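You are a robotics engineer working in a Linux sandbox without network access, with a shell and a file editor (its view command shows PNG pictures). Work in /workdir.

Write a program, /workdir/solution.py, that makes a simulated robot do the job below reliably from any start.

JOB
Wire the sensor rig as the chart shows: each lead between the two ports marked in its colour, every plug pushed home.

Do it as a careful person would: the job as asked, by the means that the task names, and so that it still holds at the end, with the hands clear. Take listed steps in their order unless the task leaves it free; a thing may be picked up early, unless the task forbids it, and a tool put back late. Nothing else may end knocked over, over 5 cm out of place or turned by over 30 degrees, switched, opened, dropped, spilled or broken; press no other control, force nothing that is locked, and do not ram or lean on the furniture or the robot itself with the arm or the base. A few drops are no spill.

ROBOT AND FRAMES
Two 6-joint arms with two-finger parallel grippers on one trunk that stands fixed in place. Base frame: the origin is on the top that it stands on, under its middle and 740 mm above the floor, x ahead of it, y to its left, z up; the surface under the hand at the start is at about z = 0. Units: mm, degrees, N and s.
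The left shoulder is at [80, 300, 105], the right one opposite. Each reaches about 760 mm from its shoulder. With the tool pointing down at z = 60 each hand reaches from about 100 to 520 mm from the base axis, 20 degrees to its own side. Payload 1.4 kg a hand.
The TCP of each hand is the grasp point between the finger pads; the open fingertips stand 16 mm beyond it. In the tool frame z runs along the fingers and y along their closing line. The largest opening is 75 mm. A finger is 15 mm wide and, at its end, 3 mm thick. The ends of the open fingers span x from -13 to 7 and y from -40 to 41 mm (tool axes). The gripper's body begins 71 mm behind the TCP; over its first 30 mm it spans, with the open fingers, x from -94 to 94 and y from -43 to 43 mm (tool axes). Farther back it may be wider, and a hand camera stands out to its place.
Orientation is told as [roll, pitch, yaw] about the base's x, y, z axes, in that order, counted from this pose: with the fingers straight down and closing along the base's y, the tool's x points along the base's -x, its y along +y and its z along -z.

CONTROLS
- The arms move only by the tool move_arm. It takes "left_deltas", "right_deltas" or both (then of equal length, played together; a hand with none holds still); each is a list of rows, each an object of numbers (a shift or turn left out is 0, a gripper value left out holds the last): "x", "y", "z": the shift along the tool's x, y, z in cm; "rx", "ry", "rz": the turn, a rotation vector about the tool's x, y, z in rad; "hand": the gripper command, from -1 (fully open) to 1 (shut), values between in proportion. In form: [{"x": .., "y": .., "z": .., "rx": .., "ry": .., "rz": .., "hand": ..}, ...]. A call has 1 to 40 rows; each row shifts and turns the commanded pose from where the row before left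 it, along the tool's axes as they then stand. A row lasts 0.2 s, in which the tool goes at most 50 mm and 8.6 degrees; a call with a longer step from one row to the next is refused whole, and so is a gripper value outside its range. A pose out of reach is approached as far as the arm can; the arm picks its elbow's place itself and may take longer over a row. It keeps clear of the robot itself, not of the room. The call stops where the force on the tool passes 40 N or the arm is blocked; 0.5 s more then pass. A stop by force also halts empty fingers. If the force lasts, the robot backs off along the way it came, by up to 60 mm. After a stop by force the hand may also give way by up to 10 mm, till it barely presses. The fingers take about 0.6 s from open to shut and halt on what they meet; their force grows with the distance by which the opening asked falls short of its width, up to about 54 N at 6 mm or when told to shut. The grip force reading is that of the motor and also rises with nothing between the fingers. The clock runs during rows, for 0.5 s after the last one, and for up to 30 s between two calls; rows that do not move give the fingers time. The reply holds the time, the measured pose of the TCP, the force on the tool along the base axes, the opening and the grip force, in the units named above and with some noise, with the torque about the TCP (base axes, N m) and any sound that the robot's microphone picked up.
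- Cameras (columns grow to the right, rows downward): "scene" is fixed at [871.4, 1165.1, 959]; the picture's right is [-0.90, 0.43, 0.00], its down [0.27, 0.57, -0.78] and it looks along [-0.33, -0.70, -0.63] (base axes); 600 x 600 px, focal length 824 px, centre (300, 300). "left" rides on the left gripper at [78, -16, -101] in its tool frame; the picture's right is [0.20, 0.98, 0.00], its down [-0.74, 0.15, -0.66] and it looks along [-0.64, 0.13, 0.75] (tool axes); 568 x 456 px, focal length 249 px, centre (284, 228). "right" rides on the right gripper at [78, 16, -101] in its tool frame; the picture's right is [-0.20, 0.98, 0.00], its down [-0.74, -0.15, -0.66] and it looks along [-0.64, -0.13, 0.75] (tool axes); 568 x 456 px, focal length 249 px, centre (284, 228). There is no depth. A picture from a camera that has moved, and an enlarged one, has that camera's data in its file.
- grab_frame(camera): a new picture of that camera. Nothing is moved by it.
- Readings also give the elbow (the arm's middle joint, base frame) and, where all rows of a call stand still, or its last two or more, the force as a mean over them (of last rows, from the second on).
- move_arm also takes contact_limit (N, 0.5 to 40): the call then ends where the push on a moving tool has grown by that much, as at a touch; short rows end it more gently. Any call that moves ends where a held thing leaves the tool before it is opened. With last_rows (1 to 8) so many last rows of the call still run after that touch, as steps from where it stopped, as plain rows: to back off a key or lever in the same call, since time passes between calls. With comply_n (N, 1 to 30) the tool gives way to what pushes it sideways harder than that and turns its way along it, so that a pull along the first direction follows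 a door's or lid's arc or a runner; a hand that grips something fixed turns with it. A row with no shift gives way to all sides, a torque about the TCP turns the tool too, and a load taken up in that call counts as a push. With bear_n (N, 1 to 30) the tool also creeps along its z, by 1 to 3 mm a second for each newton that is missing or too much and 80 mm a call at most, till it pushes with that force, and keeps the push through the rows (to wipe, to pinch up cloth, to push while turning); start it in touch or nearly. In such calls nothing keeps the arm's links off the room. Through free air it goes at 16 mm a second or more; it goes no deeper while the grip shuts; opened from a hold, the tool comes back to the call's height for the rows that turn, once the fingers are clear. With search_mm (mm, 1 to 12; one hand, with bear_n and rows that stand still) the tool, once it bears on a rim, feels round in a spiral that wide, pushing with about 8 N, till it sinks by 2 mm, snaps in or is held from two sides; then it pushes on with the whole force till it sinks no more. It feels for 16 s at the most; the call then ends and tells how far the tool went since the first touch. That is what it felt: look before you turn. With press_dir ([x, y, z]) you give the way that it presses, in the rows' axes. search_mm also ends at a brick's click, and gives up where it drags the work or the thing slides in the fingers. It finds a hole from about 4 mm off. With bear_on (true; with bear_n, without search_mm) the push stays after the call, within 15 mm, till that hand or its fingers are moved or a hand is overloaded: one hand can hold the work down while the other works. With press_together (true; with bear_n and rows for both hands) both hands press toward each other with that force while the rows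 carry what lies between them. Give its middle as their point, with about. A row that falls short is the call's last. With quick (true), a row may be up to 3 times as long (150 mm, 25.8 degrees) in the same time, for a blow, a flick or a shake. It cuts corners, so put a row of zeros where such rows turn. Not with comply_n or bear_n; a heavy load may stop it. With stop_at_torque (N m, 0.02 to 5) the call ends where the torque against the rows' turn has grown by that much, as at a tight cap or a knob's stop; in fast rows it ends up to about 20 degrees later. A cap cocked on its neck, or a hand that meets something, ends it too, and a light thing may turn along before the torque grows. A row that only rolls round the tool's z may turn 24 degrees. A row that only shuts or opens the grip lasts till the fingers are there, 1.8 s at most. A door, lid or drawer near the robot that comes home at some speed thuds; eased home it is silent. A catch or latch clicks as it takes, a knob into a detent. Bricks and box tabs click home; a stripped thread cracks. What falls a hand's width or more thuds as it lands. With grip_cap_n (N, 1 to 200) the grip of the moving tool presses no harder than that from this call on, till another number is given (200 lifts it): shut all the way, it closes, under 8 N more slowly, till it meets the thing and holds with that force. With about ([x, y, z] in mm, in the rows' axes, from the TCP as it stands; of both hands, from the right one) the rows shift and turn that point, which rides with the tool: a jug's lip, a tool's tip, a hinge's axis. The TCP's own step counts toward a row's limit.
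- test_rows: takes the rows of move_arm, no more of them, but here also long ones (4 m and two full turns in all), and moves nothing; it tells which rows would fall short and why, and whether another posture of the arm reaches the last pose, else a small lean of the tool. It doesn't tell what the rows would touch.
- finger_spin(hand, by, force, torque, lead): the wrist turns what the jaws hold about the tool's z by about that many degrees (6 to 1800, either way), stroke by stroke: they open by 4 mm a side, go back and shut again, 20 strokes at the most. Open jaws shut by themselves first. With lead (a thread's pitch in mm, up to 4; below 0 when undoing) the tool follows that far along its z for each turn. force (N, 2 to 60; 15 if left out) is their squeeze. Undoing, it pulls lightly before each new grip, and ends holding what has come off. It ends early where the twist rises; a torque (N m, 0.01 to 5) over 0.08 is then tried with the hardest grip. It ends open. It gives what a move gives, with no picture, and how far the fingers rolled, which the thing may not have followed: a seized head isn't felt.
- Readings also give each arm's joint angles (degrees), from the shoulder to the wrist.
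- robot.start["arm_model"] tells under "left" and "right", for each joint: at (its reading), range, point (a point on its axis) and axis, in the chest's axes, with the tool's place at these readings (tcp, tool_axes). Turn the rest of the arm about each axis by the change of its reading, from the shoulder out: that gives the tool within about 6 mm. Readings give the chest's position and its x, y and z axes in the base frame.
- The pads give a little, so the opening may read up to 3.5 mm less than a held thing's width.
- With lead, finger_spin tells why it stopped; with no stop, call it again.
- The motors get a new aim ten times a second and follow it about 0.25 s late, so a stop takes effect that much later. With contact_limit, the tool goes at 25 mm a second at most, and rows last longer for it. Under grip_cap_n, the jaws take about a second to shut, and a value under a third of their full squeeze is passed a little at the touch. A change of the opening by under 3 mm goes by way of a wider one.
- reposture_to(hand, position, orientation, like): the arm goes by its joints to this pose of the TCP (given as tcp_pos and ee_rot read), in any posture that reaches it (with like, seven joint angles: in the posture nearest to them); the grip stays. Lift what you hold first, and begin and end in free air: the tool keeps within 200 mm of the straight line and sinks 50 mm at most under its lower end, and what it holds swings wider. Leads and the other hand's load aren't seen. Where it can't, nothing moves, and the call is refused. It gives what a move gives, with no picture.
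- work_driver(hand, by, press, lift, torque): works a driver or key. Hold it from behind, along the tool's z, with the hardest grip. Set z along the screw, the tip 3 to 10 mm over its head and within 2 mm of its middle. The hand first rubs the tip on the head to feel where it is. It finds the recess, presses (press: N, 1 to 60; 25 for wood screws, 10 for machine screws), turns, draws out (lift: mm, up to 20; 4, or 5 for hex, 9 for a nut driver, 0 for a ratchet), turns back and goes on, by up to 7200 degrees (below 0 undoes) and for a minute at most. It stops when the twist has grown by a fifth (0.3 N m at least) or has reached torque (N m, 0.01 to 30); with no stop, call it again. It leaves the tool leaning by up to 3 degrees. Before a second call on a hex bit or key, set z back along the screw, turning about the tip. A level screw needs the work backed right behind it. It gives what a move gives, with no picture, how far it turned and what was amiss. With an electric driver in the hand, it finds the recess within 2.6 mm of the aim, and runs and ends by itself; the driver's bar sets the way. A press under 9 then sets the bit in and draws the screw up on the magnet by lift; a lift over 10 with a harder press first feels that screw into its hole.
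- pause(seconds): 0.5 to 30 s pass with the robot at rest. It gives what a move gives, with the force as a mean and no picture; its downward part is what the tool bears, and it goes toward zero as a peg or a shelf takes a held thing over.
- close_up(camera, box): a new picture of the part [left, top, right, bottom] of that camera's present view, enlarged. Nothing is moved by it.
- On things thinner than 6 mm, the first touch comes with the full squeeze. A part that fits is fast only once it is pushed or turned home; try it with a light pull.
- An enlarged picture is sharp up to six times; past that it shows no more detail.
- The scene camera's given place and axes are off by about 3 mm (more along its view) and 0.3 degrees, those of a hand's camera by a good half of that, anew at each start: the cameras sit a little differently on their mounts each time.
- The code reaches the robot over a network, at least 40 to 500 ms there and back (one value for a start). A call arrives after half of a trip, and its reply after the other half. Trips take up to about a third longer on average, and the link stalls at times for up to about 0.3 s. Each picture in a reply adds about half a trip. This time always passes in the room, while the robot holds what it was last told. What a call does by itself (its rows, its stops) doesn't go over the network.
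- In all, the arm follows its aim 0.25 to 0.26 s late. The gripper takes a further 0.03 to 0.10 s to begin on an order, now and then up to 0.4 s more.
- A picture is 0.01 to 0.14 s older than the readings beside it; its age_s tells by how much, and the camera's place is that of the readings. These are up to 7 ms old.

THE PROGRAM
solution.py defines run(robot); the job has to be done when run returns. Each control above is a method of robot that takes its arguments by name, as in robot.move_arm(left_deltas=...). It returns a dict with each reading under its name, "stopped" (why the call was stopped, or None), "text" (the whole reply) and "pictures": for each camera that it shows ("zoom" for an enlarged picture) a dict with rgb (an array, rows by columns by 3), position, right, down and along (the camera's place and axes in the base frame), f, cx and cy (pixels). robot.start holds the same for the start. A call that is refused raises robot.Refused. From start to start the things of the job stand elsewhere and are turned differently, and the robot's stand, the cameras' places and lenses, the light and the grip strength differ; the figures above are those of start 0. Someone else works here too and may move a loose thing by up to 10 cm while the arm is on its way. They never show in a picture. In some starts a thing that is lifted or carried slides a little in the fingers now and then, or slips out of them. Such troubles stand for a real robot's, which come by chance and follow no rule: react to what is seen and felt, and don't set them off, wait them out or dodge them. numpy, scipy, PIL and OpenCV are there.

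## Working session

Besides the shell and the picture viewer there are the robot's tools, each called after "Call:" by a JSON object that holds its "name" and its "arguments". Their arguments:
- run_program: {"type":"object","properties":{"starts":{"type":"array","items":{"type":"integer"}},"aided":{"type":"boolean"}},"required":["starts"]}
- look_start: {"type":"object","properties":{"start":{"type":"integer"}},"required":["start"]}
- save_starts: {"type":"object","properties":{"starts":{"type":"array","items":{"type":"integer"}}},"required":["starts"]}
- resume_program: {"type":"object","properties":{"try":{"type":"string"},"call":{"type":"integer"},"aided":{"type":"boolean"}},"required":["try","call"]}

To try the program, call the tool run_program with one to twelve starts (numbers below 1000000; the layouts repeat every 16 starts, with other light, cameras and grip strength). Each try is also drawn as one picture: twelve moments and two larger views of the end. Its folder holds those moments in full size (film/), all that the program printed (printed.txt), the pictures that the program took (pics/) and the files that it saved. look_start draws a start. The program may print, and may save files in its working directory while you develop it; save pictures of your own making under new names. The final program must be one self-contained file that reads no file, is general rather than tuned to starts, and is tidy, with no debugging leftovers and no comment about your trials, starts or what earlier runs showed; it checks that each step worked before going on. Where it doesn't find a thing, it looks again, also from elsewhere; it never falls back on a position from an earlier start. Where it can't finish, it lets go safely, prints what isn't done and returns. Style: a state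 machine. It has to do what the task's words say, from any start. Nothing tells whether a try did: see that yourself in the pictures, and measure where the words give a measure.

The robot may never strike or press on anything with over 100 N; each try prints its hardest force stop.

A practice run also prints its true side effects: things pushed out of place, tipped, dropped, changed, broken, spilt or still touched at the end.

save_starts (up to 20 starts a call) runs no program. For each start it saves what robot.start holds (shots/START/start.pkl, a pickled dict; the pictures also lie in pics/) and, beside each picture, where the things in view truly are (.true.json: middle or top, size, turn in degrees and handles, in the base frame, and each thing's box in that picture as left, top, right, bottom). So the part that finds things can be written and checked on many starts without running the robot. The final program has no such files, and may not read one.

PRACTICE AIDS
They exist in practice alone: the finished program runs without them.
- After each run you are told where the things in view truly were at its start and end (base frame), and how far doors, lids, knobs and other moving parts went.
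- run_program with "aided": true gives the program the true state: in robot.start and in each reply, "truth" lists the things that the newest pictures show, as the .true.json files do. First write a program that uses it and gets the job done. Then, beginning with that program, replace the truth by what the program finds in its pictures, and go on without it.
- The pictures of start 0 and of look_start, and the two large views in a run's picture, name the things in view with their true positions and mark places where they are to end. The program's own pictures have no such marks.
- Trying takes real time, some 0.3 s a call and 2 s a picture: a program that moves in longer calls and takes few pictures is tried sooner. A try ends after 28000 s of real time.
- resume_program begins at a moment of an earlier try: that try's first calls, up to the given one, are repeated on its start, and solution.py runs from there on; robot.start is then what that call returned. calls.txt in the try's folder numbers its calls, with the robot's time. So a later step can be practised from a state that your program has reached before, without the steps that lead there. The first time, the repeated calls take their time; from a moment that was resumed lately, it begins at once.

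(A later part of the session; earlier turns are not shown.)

```bash
cd /workdir && cp -r src src_043 && wc -l src/* && cat src/6_job.py
```

```text
  152 src/1_base.py
  252 src/2_view.py
  320 src/3_plug.py
  302 src/4_arm.py
  219 src/5_plan.py
  601 src/6_job.py
 1846 total
# -------------------------------------------------------------------- the job

CARRY_HEIGHT, HOIST_HEIGHT = 190.0, 450.0
FIRM, LIGHT = 60.0, 9.0
# The torque (N mm) with which the turn of a plug begins.
FIRST_TORQUE = 100.0
UPRIGHT, STEEPEST = (-12.0, 26.0), 104.0
# How a plug is expected to sit in the grip after a turn: its angle, its middle, and their spread.
TURNED_ANGLE, TURNED_MIDDLE, TURNED_SPREAD = 20.0, (-1.0, 0.0, 14.0), (18, 6, 5, 1)
# The angle near which a plug stays that the turn has failed to swing.
STUCK_ANGLE = 58.0
# The joint angles through which the right arm is put away.
PARKING = [(25, -20, 105, 75, 90, 0), (25, -35, 85, 15, 90, 0), (25, -18, 45, -10, 90, 0)]
# Places to look at, in turn, for a plug that the scene camera doesn't show.
SEARCH_PLACES = np.array([(-260, -90, 0), (-270, 60, 0), (250, -90, 0), (260, 60, 0), (-90, -170, 0),
                          (60, -150, 0), (-70, 20, 0), (80, 20, 0), (-420, -20, 0), (400, 20, 0),
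                          (-260, -240, 0)], float)
# Views of the rig for the calibration: (x of the aim, slew, tilt).
CALIBRATION_VIEWS = [(90, -60, -25), (100, -15, 5), (60, 55, -10), (-70, 70, -25), (-110, 20, 0), (-60, -45, -10)]
# For each try at a port, the side from which the tip comes up to it.
SIDES = [180, 90, -90, 0, 180]
# Views of the finished ports: the scene camera's, then the hand camera's with these slews.
INSPECTIONS = [None, 0, -45, 45]
# How far the readings take a tip that rests on the rig's top to be under it.
PRESSED_IN = 0.8
SEATING_FORCE = 24.0
# How often a plug may go wrong before it is put aside, a lead be taken up, and the arm be stopped.
MOST_SETBACKS, MOST_ROUNDS, MOST_BLOCKINGS = 12, 8, 60


def in_order(wiring):
    """The leads in the order of work: short ones near the middle first, so that long ones lie on top."""
    def span(lead):
        ends = PORTS[lead[1]]
        return np.linalg.norm(ends[1] - ends[0]) + abs(ends[:, 0]).max()

    return dict(sorted(wiring.items(), key=span))


class Job:
    """The state machine: each state is a method that returns the next state."""

    def __init__(self, robot):
        self.robot, self.sounds = robot, []
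        self.arm = Arm(robot, "left", self.sounds)
        self.eyes = Eyes(robot, self.arm)
        self.room = Room(self.arm)
        self.wiring = {}
        self.colour = self.port = self.plug = self.held = self.hint = self.mouth = None
        self.rounds, self.retakes, self.refused = Counter(), Counter(), {}
        self.blockings = self.setbacks = self.misses = self.stalls = self.inspected = 0

    def run(self):
        state = self.prepare
        while state is not None:
            state = self.step(state)

    def step(self, state):
        """Run one state; a stop of the arm, or a fit that has no solution, leads to a fresh try."""
        try:
            return state()
        except (Blocked, ValueError):
            self.blockings += 1
            return self.back_off if self.blockings < MOST_BLOCKINGS else self.give_up

    # helpers

    @property
    def kind(self):
        return PORT_KINDS[self.port]

    @property
    def tether(self):
        """Where the lead's other end is plugged in, if it is."""
        ports = [port for port in self.wiring[self.colour] if port in self.room.standing]
        return PORTS[ports[0]] if ports else None

    def heard(self, sound, since):
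        return any(sound in words for words in self.sounds[since:])

    def popped(self):
        """How many of the plugs that are taken to be home have been heard to come loose."""
        words = " ".join(self.sounds)
        return len(self.room.standing) - words.count("snap") + words.count("pop")

    def open_ports(self):
        return [(colour, port) for colour, ports in self.wiring.items()
                for port in ports if port not in self.room.standing]

    def setback(self, state):
        """Go on with `state`, unless this plug has used up its tries for now."""
        self.setbacks += 1
        return state if self.setbacks < MOST_SETBACKS else self.put_aside

    def go(self, T, height=CARRY_HEIGHT, **options):
        self.arm.trim = np.zeros(3)
        self.arm.follow(self.room.route(T, height), **options)

    def hover(self, grasp):
        near = separation(grasp.above, self.arm.tool())[0] < 90
        self.go(grasp.above, grasp.above[2, 3] + 25 if near else CARRY_HEIGHT, rest=1, opening=grasp.opening)

    def same_side(self, T):
        """Whether the hand can get to this pose without passing over the rig."""
        way = np.linspace(self.arm.tool()[:3, 3], T[:3, 3], 10) * [1, 1, 0]
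        return box_distance(way, PLATE).min() > 10

    def visit(self, target, **wishes):
        pose = self.room.viewpoint(np.asarray(target, float), **wishes)
        if pose is not None:
            self.go(pose, CARRY_HEIGHT if self.room.standing else min(150.0, pose[2, 3]), rest=1)
        return pose is not None

    def paint(self, view):
        """Where the lead's paint shows; UNSURE where the chart or the rig could mislead."""
        mask = paint_map(view.rgb, self.colour)
        sheet = corners(np.array([[*-CHART_HALF - 6, 0], [*CHART_HALF + 6, 1]]))
        others = [apply(self.room.chart, sheet)]
        if self.colour == "red":
            others.append(corners(AMPLIFIER + [[-3], [3]]))
        for port, colour in self.room.standing.items():
            if colour == self.colour:
                others.append(PORTS[port] + corners(np.array([(-11, -11, -2), (11, 11, BODY + SLEEVE)])))
        for points in others:
            mask[hull_mask(view, points) & (mask > 0)] = UNSURE
        return mask

    def holding(self):
        kind = self.kind
        return kind.thickness - 3.5 < self.arm.opening < kind.width + 3.0

    def see_held(self, spread, ahead=0.0, known=False, others=()):
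        """Measure how the plug sits in the hand; returns the view, or None if the plug isn't there.

        It is looked for near the pose that it had, and near the less likely `others`.  A plug whose
        pose is `known` may be hidden by cables; its pose is then left as it is.
        """
        if not self.holding():
            return None
        guesses, length = [self.held, *others], (self.kind.tip + ahead) / 2
        aim = apply(self.arm.tool() @ np.mean(guesses, 0), [length - 8, 0, 0])
        view = self.eyes.look_at(self.arm.side, aim, 30 + length + 6 * len(others))
        fits = [fit_held_plug(view, self.colour, self.kind, self.arm.tool(), guess, np.array(spread))
                for guess in guesses]
        fit = max(fits, key=lambda fit: fit.score + 3.5 * (fit is fits[0]))
        if fit.quality < 0.4:
            return view if known else None
        self.held = fit.pose
        return view

    def next_for_held(self):
        """The state that suits the way the plug sits in the hand."""
        angle = plug_angle(self.held)
        if self.upright():
            return self.line_up
        return self.turn if 0 < angle < STEEPEST and apply(self.held, PIVOT)[0] > -15 else self.lay_down

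    def upright(self, leeway=0.0):
        """Whether the held plug is near enough to the fingers' direction; a stiff one may be less so."""
        most = UPRIGHT[1] + 6 * min((self.kind is USB) + self.stalls, 2)
        return UPRIGHT[0] - leeway < plug_angle(self.held) < most + leeway

    # states: getting to know the place

    def prepare(self):
        """Stretch the right arm straight up, out of the way."""
        spare = Arm(self.robot, "right", self.sounds)
        stops = np.vstack([spare.chain.start, PARKING])
        try:
            spare.follow([q for start, end in zip(stops, stops[1:]) for q in np.linspace(start, end, 14)[1:]])
        except Blocked:
            print("The right arm could not be parked.")
        return self.find_rig

    def find_rig(self):
        arm = self.arm
        for (out, tilt), facing in product(((220, -10), (190, -6), (300, -18)), (-35.0, -55.0, -10.0, 25.0)):
            T = frame(tool_axes(facing + 180, tilt), arm.foot() + out * heading(facing) + 180 * UP)
            up = arm.raised(arm.tool(), 150.0)
            arm.follow([up] + arm.swing(up, arm.joints(T), 150.0), rest=1, opening=FULL_OPENING)
            view = self.eyes.look(arm.side)
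            for rig in rig_guesses(view):
                rough = view.moved(invert(rig) @ view.pose)
                pixels = find_ports(rough, 22.0)
                if len(pixels) >= 4:
                    pixels = find_ports(refit_camera(rough, pixels), 6.0)
                if len(pixels) >= 7:
                    arm.anchor(invert(rig))
                    arm.learn(view, pixels)
                    return self.calibrate
        print("Not done: the rig was not found.")
        return None

    def calibrate(self):
        """Look at the ports from several postures, to learn where the hand truly is."""
        for x, slew, tilt in CALIBRATION_VIEWS:
            if self.visit((x, 0, TOP), distance=190, slew=slew, tilt=tilt):
                view = self.eyes.look(self.arm.side)
                pixels = find_ports(view, 16.0)
                if len(pixels) >= 4:
                    pixels = find_ports(refit_camera(view, pixels), 3.0)
                if len(pixels) >= 5:
                    self.arm.learn(view, pixels)
        if len(self.arm.sightings) < 30:
            print("Not done: the rig's ports were not seen well enough.")
            return None
        return self.study_chart

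    def study_chart(self):
        self.visit(SEARCH_PLACES[-1])
        view = self.eyes.look_at("scene", np.zeros(3), 190)
        pixels = find_ports(view, 20.0)
        if len(pixels) >= 5:
            self.eyes.scene_pose = refit_camera(view, pixels, 6.0).pose
        for slew in (None, -30, 0, -60, 30, -15):
            middle = (chart_pose(CHART_GUESS) if self.room.chart is None else self.room.chart)[:3, 3]
            if slew is None or self.visit(middle, distance=380, slew=slew, tilt=-65):
                view = self.eyes.look_at("scene" if slew is None else self.arm.side, middle, 330)
                sheet = find_chart(view)
                if sheet is not None:
                    self.room.chart, self.wiring = sheet, in_order(read_chart(view, sheet) or {})
                if self.wiring:
                    return self.choose
        print("Not done: the chart could not be read.")
        return None

    # states: one plug

    def choose(self):
        """Take up the next open port, once it is clear which ones are open."""
        todo = [(colour, port) for colour, port in self.open_ports() if self.rounds[colour] < MOST_ROUNDS]
        if self.popped() > 0 and self.heard("pop", self.inspected) or not todo and self.heard("snap", self.inspected):
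            return self.inspect
        if not todo:
            return self.finish
        self.take_up(*todo[0])
        self.rounds[self.colour] += 1
        return self.search

    def take_up(self, colour, port):
        self.colour, self.port, self.hint = colour, port, None
        self.setbacks = self.misses = self.stalls = 0
        self.refused = {"grasp": [], "wall": [], "place": []}

    def loose_plugs(self, camera, view):
        """Each loose plug of the lead's colour that the view shows, measured in an enlarged view."""
        spots = thick_spots(view, self.paint(view), self.kind)
        spots = [spot for spot in spots if box_distance(spot, PLATE) < 380 and spot[1] < 330]
        if self.hint is not None:
            spots.sort(key=lambda spot: np.linalg.norm(spot - self.hint) > 60)
        for spot in spots[:4]:
            close = self.eyes.look_at(camera, spot, 50)
            fit = fit_loose_plug(close, self.paint(close), self.kind, spot)
            if fit.quality > 0.5:
                yield fit.pose

    def views_for_search(self):
        hint = self.hint if self.hint is not None else self.tether
        if self.hint is not None and self.visit(self.hint):
            yield self.arm.side, self.eyes.look(self.arm.side)
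        yield "scene", self.eyes.look_at("scene", np.array([0.0, -40.0, 0.0]), 370)
        hint = PORTS[self.wiring[self.colour]].mean(0) if hint is None else hint
        for place in sorted(SEARCH_PLACES, key=lambda place: np.linalg.norm(place - hint)):
            if self.visit(place):
                yield self.arm.side, self.eyes.look(self.arm.side)

    def search(self):
        hinted = self.hint is not None
        for camera, view in self.views_for_search():
            choice = None
            for plug in self.loose_plugs(camera, view):
                grasp = self.room.grasp(plug, self.kind, self.refused["grasp"])
                if grasp is None:
                    continue
                # The farther plug goes first: the other one then swings round toward the robot.
                cost = grasp.cost - 1.2 * np.linalg.norm(plug[:3, 3] - self.arm.foot())
                if choice is None or cost < choice[0]:
                    choice = cost, plug
                if self.tether is not None or hinted:
                    break
            if choice is not None:
                self.plug, self.hint = choice[1], None
                if self.tether is None:
                    self.port = min(self.wiring[self.colour],
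                                    key=lambda port: np.linalg.norm(PORTS[port] - self.plug[:3, 3]))
                return self.pick
        return self.put_aside

    def pick(self):
        arm, kind = self.arm, self.kind
        grasp = self.room.grasp(self.plug, kind, self.refused["grasp"])
        if grasp is None:
            return self.setback(self.search)
        self.hint = self.plug[:3, 3]
        for _ in range(3):
            self.hover(grasp)
            view = self.eyes.look_at(arm.side, self.plug[:3, 3], 52)
            fit = fit_loose_plug(view, self.paint(view), kind, self.plug[:3, 3], self.plug)
            previous, self.plug = grasp, fit.pose
            grasp = fit.quality > 0.45 and self.room.grasp(self.plug, kind, self.refused["grasp"],
                                                           clutter(view, self.plug, kind), grasp.pose)
            if not grasp:
                return self.setback(self.search)
            distance, angle = separation(previous.pose, grasp.pose)
            if distance < 25 and angle < 25:
                break
        else:
            self.hover(grasp)
        self.refused["grasp"].append(grasp.pose)
        self.descend(grasp)
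        held = invert(arm.tool()) @ self.plug
        arm.grip(0.0, FIRM)
        if self.holding():
            self.held, self.misses, self.stalls = self.squared(held), 0, 0
            arm.line(grasp.above, 25.0, rest=1)
            if self.holding() and (not 0 < plug_angle(self.held) < STEEPEST or self.see_held((1.5, 1.5, 1.5, 1))):
                self.refused["grasp"].pop()
                self.hint = None
                return self.next_for_held()
            arm.line(shifted(grasp.pose, 5 * UP), 25.0)
        self.held = None
        arm.grip(grasp.opening)
        arm.line(grasp.above)
        return self.setback(self.search)

    def descend(self, grasp):
        """Lower the open fingers round the plug; one that lands on a neighbour wedges or drags it aside."""
        arm = self.arm
        for last in (False, False, True):
            path = arm.straight(arm.goal, between(grasp.above, grasp.pose, [0.5])[0])
            arm.follow(path + arm.straight(path[-1], grasp.pose, 8.0), rest=1, opening=grasp.opening)
            arm.settle(1.5, 1)
            if last or (arm.tool() - grasp.pose)[2, 3] < 6.0:
                return
            arm.line(shifted(grasp.pose, -8 * UP), 8.0)
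            if (arm.tool() - grasp.pose)[2, 3] < 5.0:
                return
            arm.grip(grasp.opening + 28)
            arm.line(grasp.above)

    def squared(self, held):
        """The plug's pose once the pads have lined it up between them."""
        across = self.kind is USB and self.arm.opening < (USB.width + USB.thickness) / 2 - 1
        return frame(euler("YX", plug_angle(held) - 90, 90 * across), held[:3, 3] * [1, 0, 1])

    def lay_down(self):
        """Lay the plug where it can be taken with the camera's side toward its tip."""
        arm = self.arm
        pose = self.room.lay_down(self.held, self.kind, self.tether, self.refused["place"], self.eyes.free_table)
        if pose is not None:
            self.hint = (pose @ self.held)[:3, 3]
            self.refused["place"].append(self.hint)
            self.go(shifted(pose, 15 * UP), 90.0 if self.same_side(pose) else CARRY_HEIGHT)
            arm.line(pose, 8.0)
        plug = arm.tool() @ self.held
        self.plug, self.held = frame(euler("Z", azimuth(plug[:3, 0])), plug[:3, 3] * [1, 1, 0] + 6 * UP), None
        arm.grip(self.kind.width + 14)
        arm.line(shifted(arm.tool(arm.goal), 50 * UP))
        return self.setback(self.pick)

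    def turn(self):
        """Push the plug's tip against a wall in a light grip, so that it swings toward upright."""
        arm, angle = self.arm, plug_angle(self.held)
        stroke = self.room.stroke(self.held, self.kind, self.tether, self.refused["wall"])
        if stroke is None:
            return self.lay_down
        if separation(stroke.outside, arm.tool())[0] < 60:
            arm.line(stroke.outside)
        else:
            self.go(stroke.outside, 110.0 if self.same_side(stroke.outside) else CARRY_HEIGHT)
        arm.line(stroke.poses[0], 20.0, rest=1)
        arm.settle(2.5)
        if not self.holding():
            return self.lost
        arm.grip(0.0, LIGHT)
        self.push_over(stroke)
        arm.grip(0.0, FIRM)
        stuck = placed(euler("Y", min(STUCK_ANGLE - angle, 0)) @ self.held[:3, :3], PIVOT, apply(self.held, PIVOT))
        self.held = frame(euler("Y", TURNED_ANGLE - angle) @ self.held[:3, :3], TURNED_MIDDLE)
        arm.line(shifted(stroke.poses[-1], 30 * UP - 35 * stroke.push), 15.0, rest=1)
        if self.see_held(TURNED_SPREAD, others=[stuck]) is None:
            return self.lost
        if self.upright() or plug_angle(self.held) < angle - 20:
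            return self.next_for_held()
        self.stalls += 1
        self.refused["wall"].append(stroke.site)
        return self.setback(self.next_for_held() if self.stalls < 2 or self.upright() else self.lay_down)

    def push_over(self, stroke):
        """Follow the stroke, and lean on the wall as hard as it takes to keep up with it."""
        arm, path = self.arm, self.arm.joints(stroke.poses)
        lean = arm.leaning(path[1], FIRST_TORQUE / np.linalg.norm(stroke.tip - PINCH) * stroke.push, stroke.tip)
        for pose, q, tries in zip(stroke.poses[1:], path[1:], (3, 3, 2, 2, 3)):
            for _ in range(tries):
                arm.follow([q], 6.0, lean=lean)
                lean = lean + 0.8 * (q - arm.q)
                lack = (pose - arm.tool())[:3, 3]
                if lack @ stroke.push < 3.0 and lack[2] > -3.0:
                    break

    def lost(self):
        """The plug has left the grip, or sits in it so that it can't be made out."""
        if self.arm.opening > 2.0:
            return self.lay_down
        self.hint, self.held = self.arm.tool()[:3, 3] * [1, 1, 0], None
        self.arm.grip(30.0, FIRM)
        return self.setback(self.search)

    def line_up(self):
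        """Hold the plug upright over its port, and correct its place by what the hand camera sees."""
        arm, kind, port = self.arm, self.kind, self.port
        home = self.room.seating(self.held, kind, port)
        if home is None or self.misses >= len(SIDES) or self.misses and overhang(self.held) < 6:
            return self.setback(self.lay_down)
        hover = shifted(home, (kind.tip + 16) * UP)
        if separation(arm.tool(), hover)[0] < 40 + kind.tip and self.misses:
            arm.line(hover, 20.0, rest=1)
        else:
            self.go(hover, rest=1)
        view = self.see_held((5, 3, 2.5, 0.7) if self.misses < 2 else TURNED_SPREAD, 16, self.misses < 2)
        if view is None:
            return self.lost
        if not self.upright(6.0):
            return self.setback(self.next_for_held())
        if self.room.seating(self.held, kind, port) is None or overhang(self.held) < 2:
            return self.setback(self.lay_down)
        self.mouth = None
        for place, likeness in port_sightings(view, port, 6.0)[:1]:
            sight, offset = unit(place - view.pose[:3, 3]), place - PORTS[port]
            self.mouth = PORTS[port] + offset - sight * (offset @ sight) if likeness > 0.6 else None
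        return self.touch

    def tip(self):
        return apply(self.arm.tool() @ self.held, tip_of(self.kind))

    def touch(self):
        """Touch the top beside the port, which tells how far from the camera the tip is; then aim."""
        arm, tip = self.arm, tip_of(self.kind)
        sight = unit(apply(self.held, tip) - arm.lens()[:3, 3])
        mouth = PORTS[self.port] if self.mouth is None else self.mouth
        axes = self.room.seating(self.held, self.kind, self.port)[:3, :3]
        side = heading(azimuth(axes[:, 0]) + SIDES[self.misses])

        def dip(*stops, **options):
            path = [arm.goal]
            for stop in stops:
                path += arm.straight(path[-1], placed(axes, apply(self.held, tip), mouth + stop), 7.0)
            arm.follow(path[1:], 7.0, **options)

        arm.trim = np.zeros(3)
        dip(10 * side + 10 * UP, 10 * side - 8 * UP, rest=1)
        height = np.clip(self.tip()[2] - TOP + PRESSED_IN, -6.0, 7.0 if self.mouth is not None else 2.0)
        self.held = shifted(self.held, sight * height / -(axes @ sight)[2])
        dip(10 * side + 5 * UP, *[3 * UP - 7 * side] * (self.misses > 0), 4 * UP)
        arm.settle(0.8, 3)
        return self.push

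    def push(self):
        """Feel the plug into the port and press until it snaps home."""
        arm, since = self.arm, len(self.sounds)
        for _ in range(2):
            if not arm.seek(SEATING_FORCE, 5.0):
                arm.press(12.0 if self.tip()[2] < TOP - 4.5 and not self.heard("snap", since) else 1.0)
            if self.tip()[2] > TOP - 4.5 or self.heard("snap", since):
                break
            arm.press(SEATING_FORCE + 4)
            if self.heard("snap", since):
                break
        if self.heard("snap", since):
            return self.release
        self.misses += 1
        arm.line(shifted(arm.tool(), (self.kind.tip + 10) * UP), 15.0)
        return self.line_up

    def release(self):
        arm = self.arm
        arm.grip(arm.opening + 14)
        arm.line(shifted(arm.tool(arm.goal), 70 * UP), 30.0)
        self.room.standing[self.port] = self.colour
        self.held = None
        return self.choose

    # states: checking and recovering

    def inspect(self):
        """See whether each plug that was pushed home still stands in its port."""
        self.inspected, standing, lifts = len(self.sounds), self.room.standing, {}
        for slew in INSPECTIONS:
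            unsure = [port for port in standing if port not in lifts]
            if not unsure:
                break
            if slew is None:
                self.visit(SEARCH_PLACES[-1])
            elif not self.visit(PORTS[unsure].mean(0), distance=300, slew=slew, tilt=-30, lowest=CARRY_HEIGHT):
                continue
            for port in unsure:
                view = self.eyes.look_at("scene" if slew is None else self.arm.side, PORTS[port] + 20 * UP, 40)
                fit = fit_standing_plug(view, paint_map(view.rgb, standing[port]), port)
                if fit.quality > 0.55:
                    lifts[port] = max(fit.pose[2, 3] - seated(port)[2, 3], 0.0)
                elif any(likeness > 0.7 for _, likeness in port_sightings(view, port, 2.0)):
                    del standing[port]
        suspects = [port for port in standing if self.retakes[port] < 2]
        if self.popped() <= 0 or not suspects:
            return self.choose
        port = max(suspects, key=lambda port: lifts.get(port, 2.5) - 10 * self.retakes[port])
        self.take_up(standing[port], port)
        self.plug = shifted(seated(port), lifts.get(port, 0.0) * UP)
        return self.retake

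    def take_standing(self):
        """Close the fingers on the plug that stands in the port; False if the hand can't get to it."""
        arm = self.arm
        self.retakes[self.port] += 1
        for angle in (10.0, 25.0):
            held = frame(euler("Y", angle - 90), TURNED_MIDDLE)
            home = self.room.seating(held, self.kind, self.port)
            if home is not None:
                pose = shifted(home, self.plug[:3, 3] - seated(self.port)[:3, 3])
                self.go(shifted(pose, 45 * UP), opening=self.kind.width + 20)
                arm.line(pose, 10.0, rest=1)
                arm.settle(1.0)
                arm.grip(0.0, FIRM)
                self.held = held
                del self.room.standing[self.port]
                return True
        return False

    def retake(self):
        """Take hold of a plug that may stand loose in its port, to push it home again."""
        if not self.take_standing():
            return self.inspect
        return self.push if self.holding() else self.lost

    def hoist(self):
        """Pull the lead's first end out again, lift the lead by it and let its other end down on free table."""
        arm, room = self.arm, self.room
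        self.take_up(self.colour, next(port for port in self.wiring[self.colour] if port in room.standing))
        self.plug = seated(self.port)
        self.rounds[self.colour] += 1
        if not self.take_standing():
            return self.choose
        if not self.holding():
            return self.lost
        arm.line(shifted(arm.tool(), (self.kind.tip + 30) * UP), 15.0)
        free = room.lay_down(self.held, self.kind, PORTS[self.port], [], self.eyes.free_table)
        stops = [] if free is None else [(free[:3, 3] * [1, 1, 0], height) for height in (HOIST_HEIGHT, 300.0)]
        for place, height in [(PORTS[self.port] * [1, 1, 0], HOIST_HEIGHT)] + stops:
            self.go(frame(tool_axes(room.inward(place), -70.0), place + height * UP), step=30.0, rest=3)
        return self.lost if self.see_held(TURNED_SPREAD) is None else self.next_for_held()

    def back_off(self):
        """Get clear after a stop, and take the work up again."""
        arm = self.arm
        ways = shifted(arm.tool(), 40 * UP + np.vstack([np.zeros(3), 30 * heading(np.arange(0, 360, 45))]))
        way = ways[np.argmax(np.minimum(self.room.clearance(ways, arm.opening), 15))]
        try:
            arm.line(way, 20.0)
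            way = arm.tool(arm.raised(way, 120.0, 400.0))
        except Blocked:
            way = arm.tool(arm.raised(frame(tool_axes(self.room.inward(way[:3, 3]), -15.0), way[:3, 3]),
                                      CARRY_HEIGHT, 300.0))
        arm.reposture(way)
        if not self.wiring:
            return self.find_rig if not arm.sightings else self.study_chart
        if self.held is None:
            arm.grip(30.0, FIRM)
            return self.setback(self.search)
        arm.grip(0.0, FIRM)
        return self.lost if self.see_held((20, 10, 6, 1)) is None else self.setback(self.next_for_held())

    def put_aside(self):
        """Let go of the plug; lay the lead out anew if one end is home, else leave it for later."""
        if self.held is not None:
            self.lay_down()
        if self.tether is not None and self.rounds[self.colour] < MOST_ROUNDS:
            return self.hoist
        self.wiring[self.colour] = self.wiring.pop(self.colour)
        return self.choose

    def finish(self):
        self.visit(SEARCH_PLACES[-1])
        return self.report

    def give_up(self):
        try:
            self.arm.grip(FULL_OPENING / 2)
        except Blocked:
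            print("The hand could not be opened.")
        return self.report

    def report(self):
        for colour, port in self.open_ports():
            print(f"Not done: the {colour} plug is not home in port {port + 1}.")
        if self.popped() > 0:
            print("Not done: a plug was heard to come loose and was not found.")
        return None


def run(robot):
    Job(robot).run()
```

```bash
cd /workdir && cat src/1_base.py src/2_view.py
```

```text
"""Wire the sensor rig as its chart shows.

The left arm does the work; the right one is parked out of its way.  The arm first
finds the rig and calibrates itself on the rig's ports.  It then takes each plug
from the table, turns it upright in a light grip against a side wall of the rig,
lines it up over its port and pushes until it snaps home.

Lengths are in mm, angles in degrees, forces in N.  Unless said otherwise, places
are in the rig's frame: origin on the table under the rig's middle, x along the
rows of ports, y toward the data logger, z up.
"""
from collections import Counter, namedtuple
from functools import cached_property
from itertools import product

import cv2
import numpy as np
from scipy.optimize import least_squares
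from scipy.spatial.transform import Rotation

# ------------------------------------------------------------------ the parts

# A kind of plug: the body's width and thickness, the length of the metal tip,
# and the size of the white rim round the port that takes it.
Kind = namedtuple("Kind", "width thickness tip rim")
USB = Kind(17.0, 10.0, 9.0, (6.5, 14.0))
SYNC = Kind(11.0, 11.0, 14.0, (5.4, 5.4))
POWER = Kind(12.0, 12.0, 10.0, (7.4, 7.4))
JACK = Kind(14.0, 14.0, 30.0, (8.3, 8.3))
BODY = 30.0
SLEEVE = 10.0

TOP = 40.0
PORTS = np.array([(x, 45.0, TOP) for x in (-120, -72, -24, 24, 72, 120)]
                 + [(x, -49.0, TOP) for x in (-132, -84, -24, 24, 84, 132)])
PORT_KINDS = [USB, SYNC, POWER, USB, JACK, SYNC, USB, SYNC, POWER, JACK, USB, SYNC]

# The rig's blocks as (lowest corner, highest corner).
LOGGER = np.array([(-149, 25, 0), (149, 89, TOP)])
CAMERA_A = np.array([(-153, -91, 0), (-63, -33, TOP)])
AMPLIFIER = np.array([(-45, -91, 0), (45, -33, TOP)])
CAMERA_B = np.array([(63, -91, 0), (153, -33, TOP)])
PLATE = np.array([(-175, -100, 0), (175, 100, 8.0)])
BLOCKS = (LOGGER, CAMERA_A, AMPLIFIER, CAMERA_B, PLATE)

# The chart is a view of the rig from above, drawn on a sheet that leans back.
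CHART_PORTS = PORTS * [1.2, 1.2, 0.0]
CHART_LEAN = 60.0
CHART_HALF = np.array([212.0, 156.0])
CHART_GUESS = np.array([0.0, 260.0, 0.0, 0.0, 0.0])

# Each paint as (hue, tolerance of the hue, least saturation).
PAINTS = {"red": (5, 11, 0.60), "orange": (23, 6.5, 0.70), "yellow": (47, 7, 0.66),
          "green": (122, 30, 0.38), "blue": (223, 18, 0.42), "purple": (273, 22, 0.36),
          "teal": (182, 18, 0.40)}
LEAD_COLOURS = ("red", "orange", "yellow", "green", "blue", "purple")
BARE = 1
LABELS = {colour: BARE + 1 + i for i, colour in enumerate(LEAD_COLOURS)}
# In a map of a paint, the value of pixels that tell nothing either way.
UNSURE = 0.5
WOOD = np.array([1.0, 0.82, 0.545])

UP = np.array([0.0, 0.0, 1.0])


# ------------------------------------------------------------------- geometry

def unit(v):
    v = np.asarray(v, float)
    return v / np.linalg.norm(v, axis=-1, keepdims=True)


def wrap(angle):
    return (angle + 180.0) % 360.0 - 180.0


def azimuth(v):
    return np.degrees(np.arctan2(v[..., 1], v[..., 0]))


def heading(angle):
    a = np.radians(angle)
    return np.stack([np.cos(a), np.sin(a), np.zeros_like(a)], -1)


def euler(order, *angles):
    angles = np.stack(np.broadcast_arrays(*angles), -1).astype(float)
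    turns = Rotation.from_euler(order, angles.reshape(-1, len(order)), degrees=True)
    return turns.as_matrix().reshape(angles.shape[:-1] + (3, 3))


def turn_vector(R):
    return Rotation.from_matrix(R).as_rotvec()


def frame(R=np.eye(3), p=(0.0, 0.0, 0.0)):
    """The 4 x 4 pose (or a stack of them) with these axes and this origin."""
    R, p = np.asarray(R, float), np.asarray(p, float)
    T = np.zeros(np.broadcast_shapes(R.shape[:-2], p.shape[:-1]) + (4, 4))
    T[..., :3, :3], T[..., :3, 3], T[..., 3, 3] = R, p, 1.0
    return T


def nudge(x):
    """The pose for a shift x[:3] and a rotation vector x[3:]."""
    return frame(Rotation.from_rotvec(x[3:6], degrees=True).as_matrix(), x[:3])


def shifted(T, by):
    return frame(T[..., :3, :3], T[..., :3, 3] + by)


def placed(R, point, target):
    """The pose with axes R that brings its own `point` to `target`."""
    return frame(R, target - R @ np.asarray(point, float))


def apply(T, points):
    return np.asarray(points, float) @ T[:3, :3].T + T[:3, 3]


def invert(T):
    return np.linalg.inv(T)


def between(A, B, shares):
    """Poses on the straight way from A to B."""
    spin = turn_vector(A[:3, :3].T @ B[:3, :3])
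    R = A[:3, :3] @ Rotation.from_rotvec(np.outer(shares, spin)).as_matrix()
    return frame(R, A[:3, 3] + np.outer(shares, B[:3, 3] - A[:3, 3]))


def separation(A, B):
    """The distance and the angle between two poses."""
    cosine = (np.sum(A[:3, :3] * B[:3, :3]) - 1) / 2
    return np.linalg.norm(A[:3, 3] - B[:3, 3]), np.degrees(np.arccos(np.clip(cosine, -1, 1)))


def tool_axes(facing, tilt, roll=0.0):
    """Fingers down, the camera's side toward the azimuth `facing` and lifted by `tilt`."""
    return euler("ZXY", facing, roll, -np.asarray(tilt, float)) @ np.diag([1.0, -1.0, -1.0])


def box_distance(points, box):
    beyond = np.maximum(box[0] - points, points - box[1])
    return np.linalg.norm(np.maximum(beyond, 0), axis=-1) + np.minimum(beyond.max(-1), 0)


def corners(box):
    return np.array(list(product(*box.T)))


# ------------------------------------------------------------------- pictures

class View:
    """A picture and the pose of its camera."""

    def __init__(self, rgb, pose, focal, centre):
        self.rgb, self.pose, self.focal, self.centre = rgb, pose, focal, np.asarray(centre, float)
        self.size = np.array(rgb.shape[1::-1])

    @cached_property
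    def shades(self):
        return self.rgb.astype(np.float32)

    @cached_property
    def labels(self):
        """For each pixel BARE, a lead colour's label, or 0 where it is neither."""
        labels = BARE * wood_mask(self.rgb).astype(np.uint8)
        for colour, label in LABELS.items():
            labels[cv2.morphologyEx(paint_mask(self.rgb, colour), cv2.MORPH_OPEN, np.ones((2, 2))) > 0] = label
        return labels

    def labels_at(self, points, spread):
        """The highest label within about `spread` of each point; 0 outside the picture."""
        seen = self.shows(points)
        if not seen.any():
            return np.zeros(seen.shape, np.uint8)
        size = 1 + 2 * int(spread * np.median(self.scale(points[seen])))
        columns, rows = np.moveaxis(np.round(self.project(points) * seen[..., None]).astype(int), -1, 0)
        return cv2.dilate(self.labels, np.ones((size, size), np.uint8))[rows, columns] * seen

    def moved(self, pose):
        return View(self.rgb, pose, self.focal, self.centre)

    def local(self, points):
        return (np.asarray(points, float) - self.pose[:3, 3]) @ self.pose[:3, :3]

    def project(self, points):
        p = self.local(points)
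        return self.centre + self.focal * p[..., :2] / np.maximum(p[..., 2:], 1.0)

    def scale(self, points):
        """Pixels to the millimetre at these points."""
        return self.focal / np.maximum(self.local(points)[..., 2], 1.0)

    def shows(self, points, margin=0.0):
        u = self.project(points)
        inside = np.all((u >= margin) & (u <= self.size - 1 - margin), -1)
        return inside & (self.local(points)[..., 2] > 1.0)

    def rays(self, pixels):
        u = (np.asarray(pixels, float) - self.centre) / self.focal
        return np.concatenate([u, np.ones_like(u[..., :1])], -1) @ self.pose[:3, :3].T

    def on_level(self, pixels, height):
        rays, origin = self.rays(pixels), self.pose[:3, 3]
        return origin + rays * ((height - origin[2]) / np.minimum(rays[..., 2:], -1e-3))

    def flat(self, plane, half, step, image=None):
        """The picture as it lies on the x-y plane of the pose `plane`, and the grid there."""
        xs, ys = (np.arange(-h, h + step / 2, step) for h in half)
        grid = apply(plane, np.stack([*np.meshgrid(xs, ys), np.zeros((len(ys), len(xs)))], -1))
        image = self.rgb if image is None else image
        blur = 0.4 * step * self.scale(plane[:3, 3])
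        if 0.6 < blur < 10:
            image = cv2.GaussianBlur(image, (0, 0), blur)
        return cv2.remap(image, self.project(grid).astype(np.float32), None, cv2.INTER_LINEAR), grid


def camera_pose(picture):
    axes = np.array([picture["right"], picture["down"], picture["along"]], float).T
    return frame(Rotation.from_matrix(axes).as_matrix(), picture["position"])


def hsv(rgb):
    return cv2.split(cv2.cvtColor(rgb.astype(np.float32) / 255, cv2.COLOR_RGB2HSV))


def wood_mask(rgb):
    hue, saturation, value = hsv(rgb)
    return (abs(hue - 36) < 14) & (abs(saturation - 0.47) < 0.2) & (abs(value - 0.6) < 0.38)


def white_balance(rgb):
    """Gains that take a camera's colour cast off the wooden table."""
    wood = wood_mask(rgb)
    if wood.mean() < 0.03:
        return np.ones(3)
    gains = WOOD / np.median(rgb[wood] / rgb[wood][:, :1], 0)
    return gains / gains.max()


def paint_mask(rgb, colour, leeway=0.0):
    middle, tolerance, least = PAINTS[colour]
    hue, saturation, value = hsv(rgb)
    mask = (abs(wrap(hue - middle)) < tolerance + leeway) & (saturation > least) & (saturation * value > 0.06)
    return mask.astype(np.uint8)


def paint_map(rgb, colour, leeway=0.0):
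    """The paint as 1 and the rest as 0, but UNSURE where it is too dark to tell."""
    return np.where(paint_mask(rgb, colour, leeway), 1, UNSURE * (rgb.max(2) < 22)).astype(np.float32)


def peaks(image, least, apart):
    """Sub-pixel places (column, row) and heights of an image's peaks, highest first."""
    tallest = cv2.dilate(image, np.ones((2 * apart + 1,) * 2, np.uint8))
    rows, cols = np.nonzero(((image >= tallest) & (image > least))[1:-1, 1:-1])
    found = []
    for r, c in sorted(zip(rows + 1, cols + 1), key=lambda at: -image[at]):
        if all(max(abs(c - u[0]), abs(r - u[1])) > apart for u, _ in found):
            shift = [0.5 * (a - b) / min(a + b - 2 * m, -1e-6)
                     for a, m, b in (image[r, c - 1:c + 2], image[r - 1:r + 2, c])]
            found.append((np.array([c, r]) + shift, float(image[r, c])))
    return found


def at_pixels(image, pixels):
    pixels = np.asarray(pixels, np.float32)
    rows = pixels.reshape(len(pixels) if pixels.ndim > 2 else 1, -1, 2)
    values = cv2.remap(np.asarray(image, np.float32), rows, None, cv2.INTER_LINEAR)
    return values.reshape(pixels.shape[:-1] + image.shape[2:])


# ---------------------------------------------------------- the rig, the chart

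def rig_guesses(view):
    """Rough poses of the rig, from its red amplifier and its teal camera beside it."""
    image, grid = view.flat(frame(p=(300, 200, TOP / 2)), (600, 600), 4.0)
    middles = {}
    for colour in ("red", "teal"):
        mask = cv2.morphologyEx(paint_mask(image, colour), cv2.MORPH_CLOSE, np.ones((3, 3)))
        mask = cv2.morphologyEx(mask, cv2.MORPH_OPEN, np.ones((5, 5)))
        _, _, stats, centres = cv2.connectedComponentsWithStats(mask)
        middles[colour] = [at_pixels(grid, c) for c, s in zip(centres[1:], stats[1:])
                           if 2000 < 16 * s[4] < 16000]
    for red, teal in product(middles["red"], middles["teal"]):
        if 75 < np.linalg.norm(teal - red) < 145:
            between_them = (AMPLIFIER.mean(0) + CAMERA_B.mean(0)) / 2
            yield placed(euler("Z", azimuth(teal - red)), between_them, (red + teal) / 2)


def port_patterns(kind, step, blur):
    """What a port looks like from above: a hole, black or glaring, in a thin white rim."""
    half = np.array(kind.rim) / 2
    x, y = np.meshgrid(*(np.arange(-n, n + 1) * step for n in np.round((half + 2.0) / step)))
    outside = np.maximum(abs(x) - half[0], abs(y) - half[1]) if kind is USB else np.hypot(x, y) - half[0]
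    width = np.hypot(0.3, blur)
    rim = 0.2 / width * np.exp(-0.5 * (outside / width) ** 2)
    return [(rim + depth * np.tanh(outside / width)).astype(np.float32) for depth in (0.1, -0.08)]


def port_sightings(view, port, reach):
    """Places near where the port should be that look like it, each with its likeness."""
    step, kind = 0.25, PORT_KINDS[port]
    if not view.shows(PORTS[port], -reach * view.scale(PORTS[port])):
        return []
    patterns = port_patterns(kind, step, 0.7 / view.scale(PORTS[port]))
    half = (np.array(patterns[0].shape[::-1]) - 1) / 2 * step + reach
    image, _ = view.flat(frame(p=PORTS[port]), half, step, view.rgb.min(2))
    likeness = np.max([cv2.matchTemplate(image.astype(np.float32), pattern, cv2.TM_CCOEFF_NORMED)
                       for pattern in patterns], 0)
    return [(PORTS[port] + [*(u * step - reach), 0], score) for u, score in peaks(likeness, 0.5, 8)[:3]]


def find_ports(view, reach):
    """The pixels of those ports that agree on one small shift, turn and scale of the rig."""
    seen = [(port, place, score) for port in range(len(PORTS))
            for place, score in port_sightings(view, port, reach)]
    if len(seen) < 3:
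        return {}
    ports, places, scores = (np.array(column) for column in zip(*seen))
    model, found = PORTS[ports, :2] @ [1, 1j], places[:, :2] @ [1, 1j]
    slack, best, best_score = 1.0 + 0.12 * reach, {}, 0.0
    for a, b in product(range(len(seen)), repeat=2):
        if ports[a] >= ports[b]:
            continue
        factor = (found[b] - found[a]) / (model[b] - model[a])
        misses = abs(found[a] + factor * (model - model[a]) - found)
        agreeing = {ports[i]: i for i in np.argsort(scores) if misses[i] < slack}
        score = sum(scores[i] - 0.3 * misses[i] / slack for i in agreeing.values())
        if abs(factor - 1) < 0.15 and len(agreeing) >= 3 and score > best_score:
            best, best_score = agreeing, score
    return {int(port): view.project(places[i]) for port, i in best.items()}


def refit_camera(view, pixels, freedom=20.0):
    """The view with its camera moved so that the ports fall on their pixels."""
    points, seen = PORTS[list(pixels)], np.array(list(pixels.values()))

    def misses(x):
        off = (view.moved(view.pose @ nudge(x)).project(points) - seen) / view.scale(points)[:, None]
        return np.r_[off.ravel() / 0.3, x[:3] / freedom, x[3:] / (0.1 * freedom)]

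    return view.moved(view.pose @ nudge(least_squares(misses, np.zeros(6), loss="soft_l1").x))


def chart_pose(x):
    """The pose of the sheet's middle for its x, y, azimuth and a change of lean and height."""
    x, y, facing, lean, rise = np.moveaxis(np.asarray(x, float), -1, 0)
    height = CHART_HALF[1] * np.sin(np.radians(CHART_LEAN + lean)) + rise
    return frame(euler("ZX", facing, CHART_LEAN + lean), np.stack([x, y, height], -1))


def chart_marks(view):
    """The pixels of round, coloured marks in white rims that stand behind the rig."""
    image, grid = view.flat(chart_pose(CHART_GUESS), CHART_HALF + (230, 60), 1.0)
    whiteness = image.min(2).astype(np.float32)
    ring = heading(np.arange(0, 360, 15))[:, :2]
    marks = []
    for colour in LEAD_COLOURS:
        mask = cv2.morphologyEx(paint_mask(image, colour), cv2.MORPH_CLOSE, np.ones((2, 2)))
        depth = cv2.GaussianBlur(cv2.distanceTransform(mask, cv2.DIST_L2, 5), (0, 0), 1.0)
        for u, radius in peaks(depth, 2.4, 8)[:80]:
            profile = at_pixels(whiteness, u + np.arange(radius, 2.2 * radius + 2, 0.5)[:, None, None] * ring)
            if radius < 9 and np.percentile(profile.max(0), 20) - at_pixels(whiteness, u) > 25:
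                marks.append(view.project(at_pixels(grid, u)))
    return np.array(marks)


def find_chart(view):
    """The pose of the sheet whose drawn ports fall on the marks in the view, or None."""
    marks = chart_marks(view)
    if len(marks) < 7:
        return None

    def offsets(x):
        sheets = chart_pose(x)
        points = CHART_PORTS @ np.swapaxes(sheets[..., :3, :3], -1, -2) + sheets[..., None, :3, 3]
        every = (view.project(points)[..., None, :] - marks) / view.scale(points)[..., None, None]
        nearest = np.argmin(np.sum(every ** 2, -1), -1)
        return np.take_along_axis(every, nearest[..., None, None], -2)[..., 0, :]

    trials = CHART_GUESS + np.array(list(product(range(-210, 211, 10), range(-60, 81, 10), range(-24, 25, 6), [0], [0])))
    scores = np.minimum(np.linalg.norm(offsets(trials), axis=-1), 20).sum(-1)
    fits = [least_squares(lambda x: np.r_[offsets(x).ravel(), x[3:] / 3], trial, loss="arctan", f_scale=5.0, max_nfev=20)
            for trial in trials[np.argsort(scores)[:6]]]
    best = min(fits, key=lambda fit: fit.cost).x
    return chart_pose(best) if np.sum(np.linalg.norm(offsets(best), axis=-1) < 3.0) >= 8 else None


def read_chart(view, sheet):
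    """The two ports that are marked in each colour, or None if the view doesn't show them all."""
    wiring = {}
    for port, place in enumerate(apply(sheet, CHART_PORTS)):
        patch, _ = view.flat(frame(sheet[:3, :3], place), (2, 2), 0.5)
        hue, saturation, value = (part.item() for part in hsv(patch.mean((0, 1), keepdims=True)))
        miss, colour = min((abs(wrap(hue - PAINTS[c][0])) / PAINTS[c][1], c) for c in LEAD_COLOURS)
        if miss > 1.3 or saturation < 0.6 * PAINTS[colour][2] or value < 0.2:
            return None
        wiring.setdefault(colour, []).append(port)
    paired = all(len(ports) == 2 and PORT_KINDS[ports[0]] is PORT_KINDS[ports[1]] for ports in wiring.values())
    return wiring if paired else None
```

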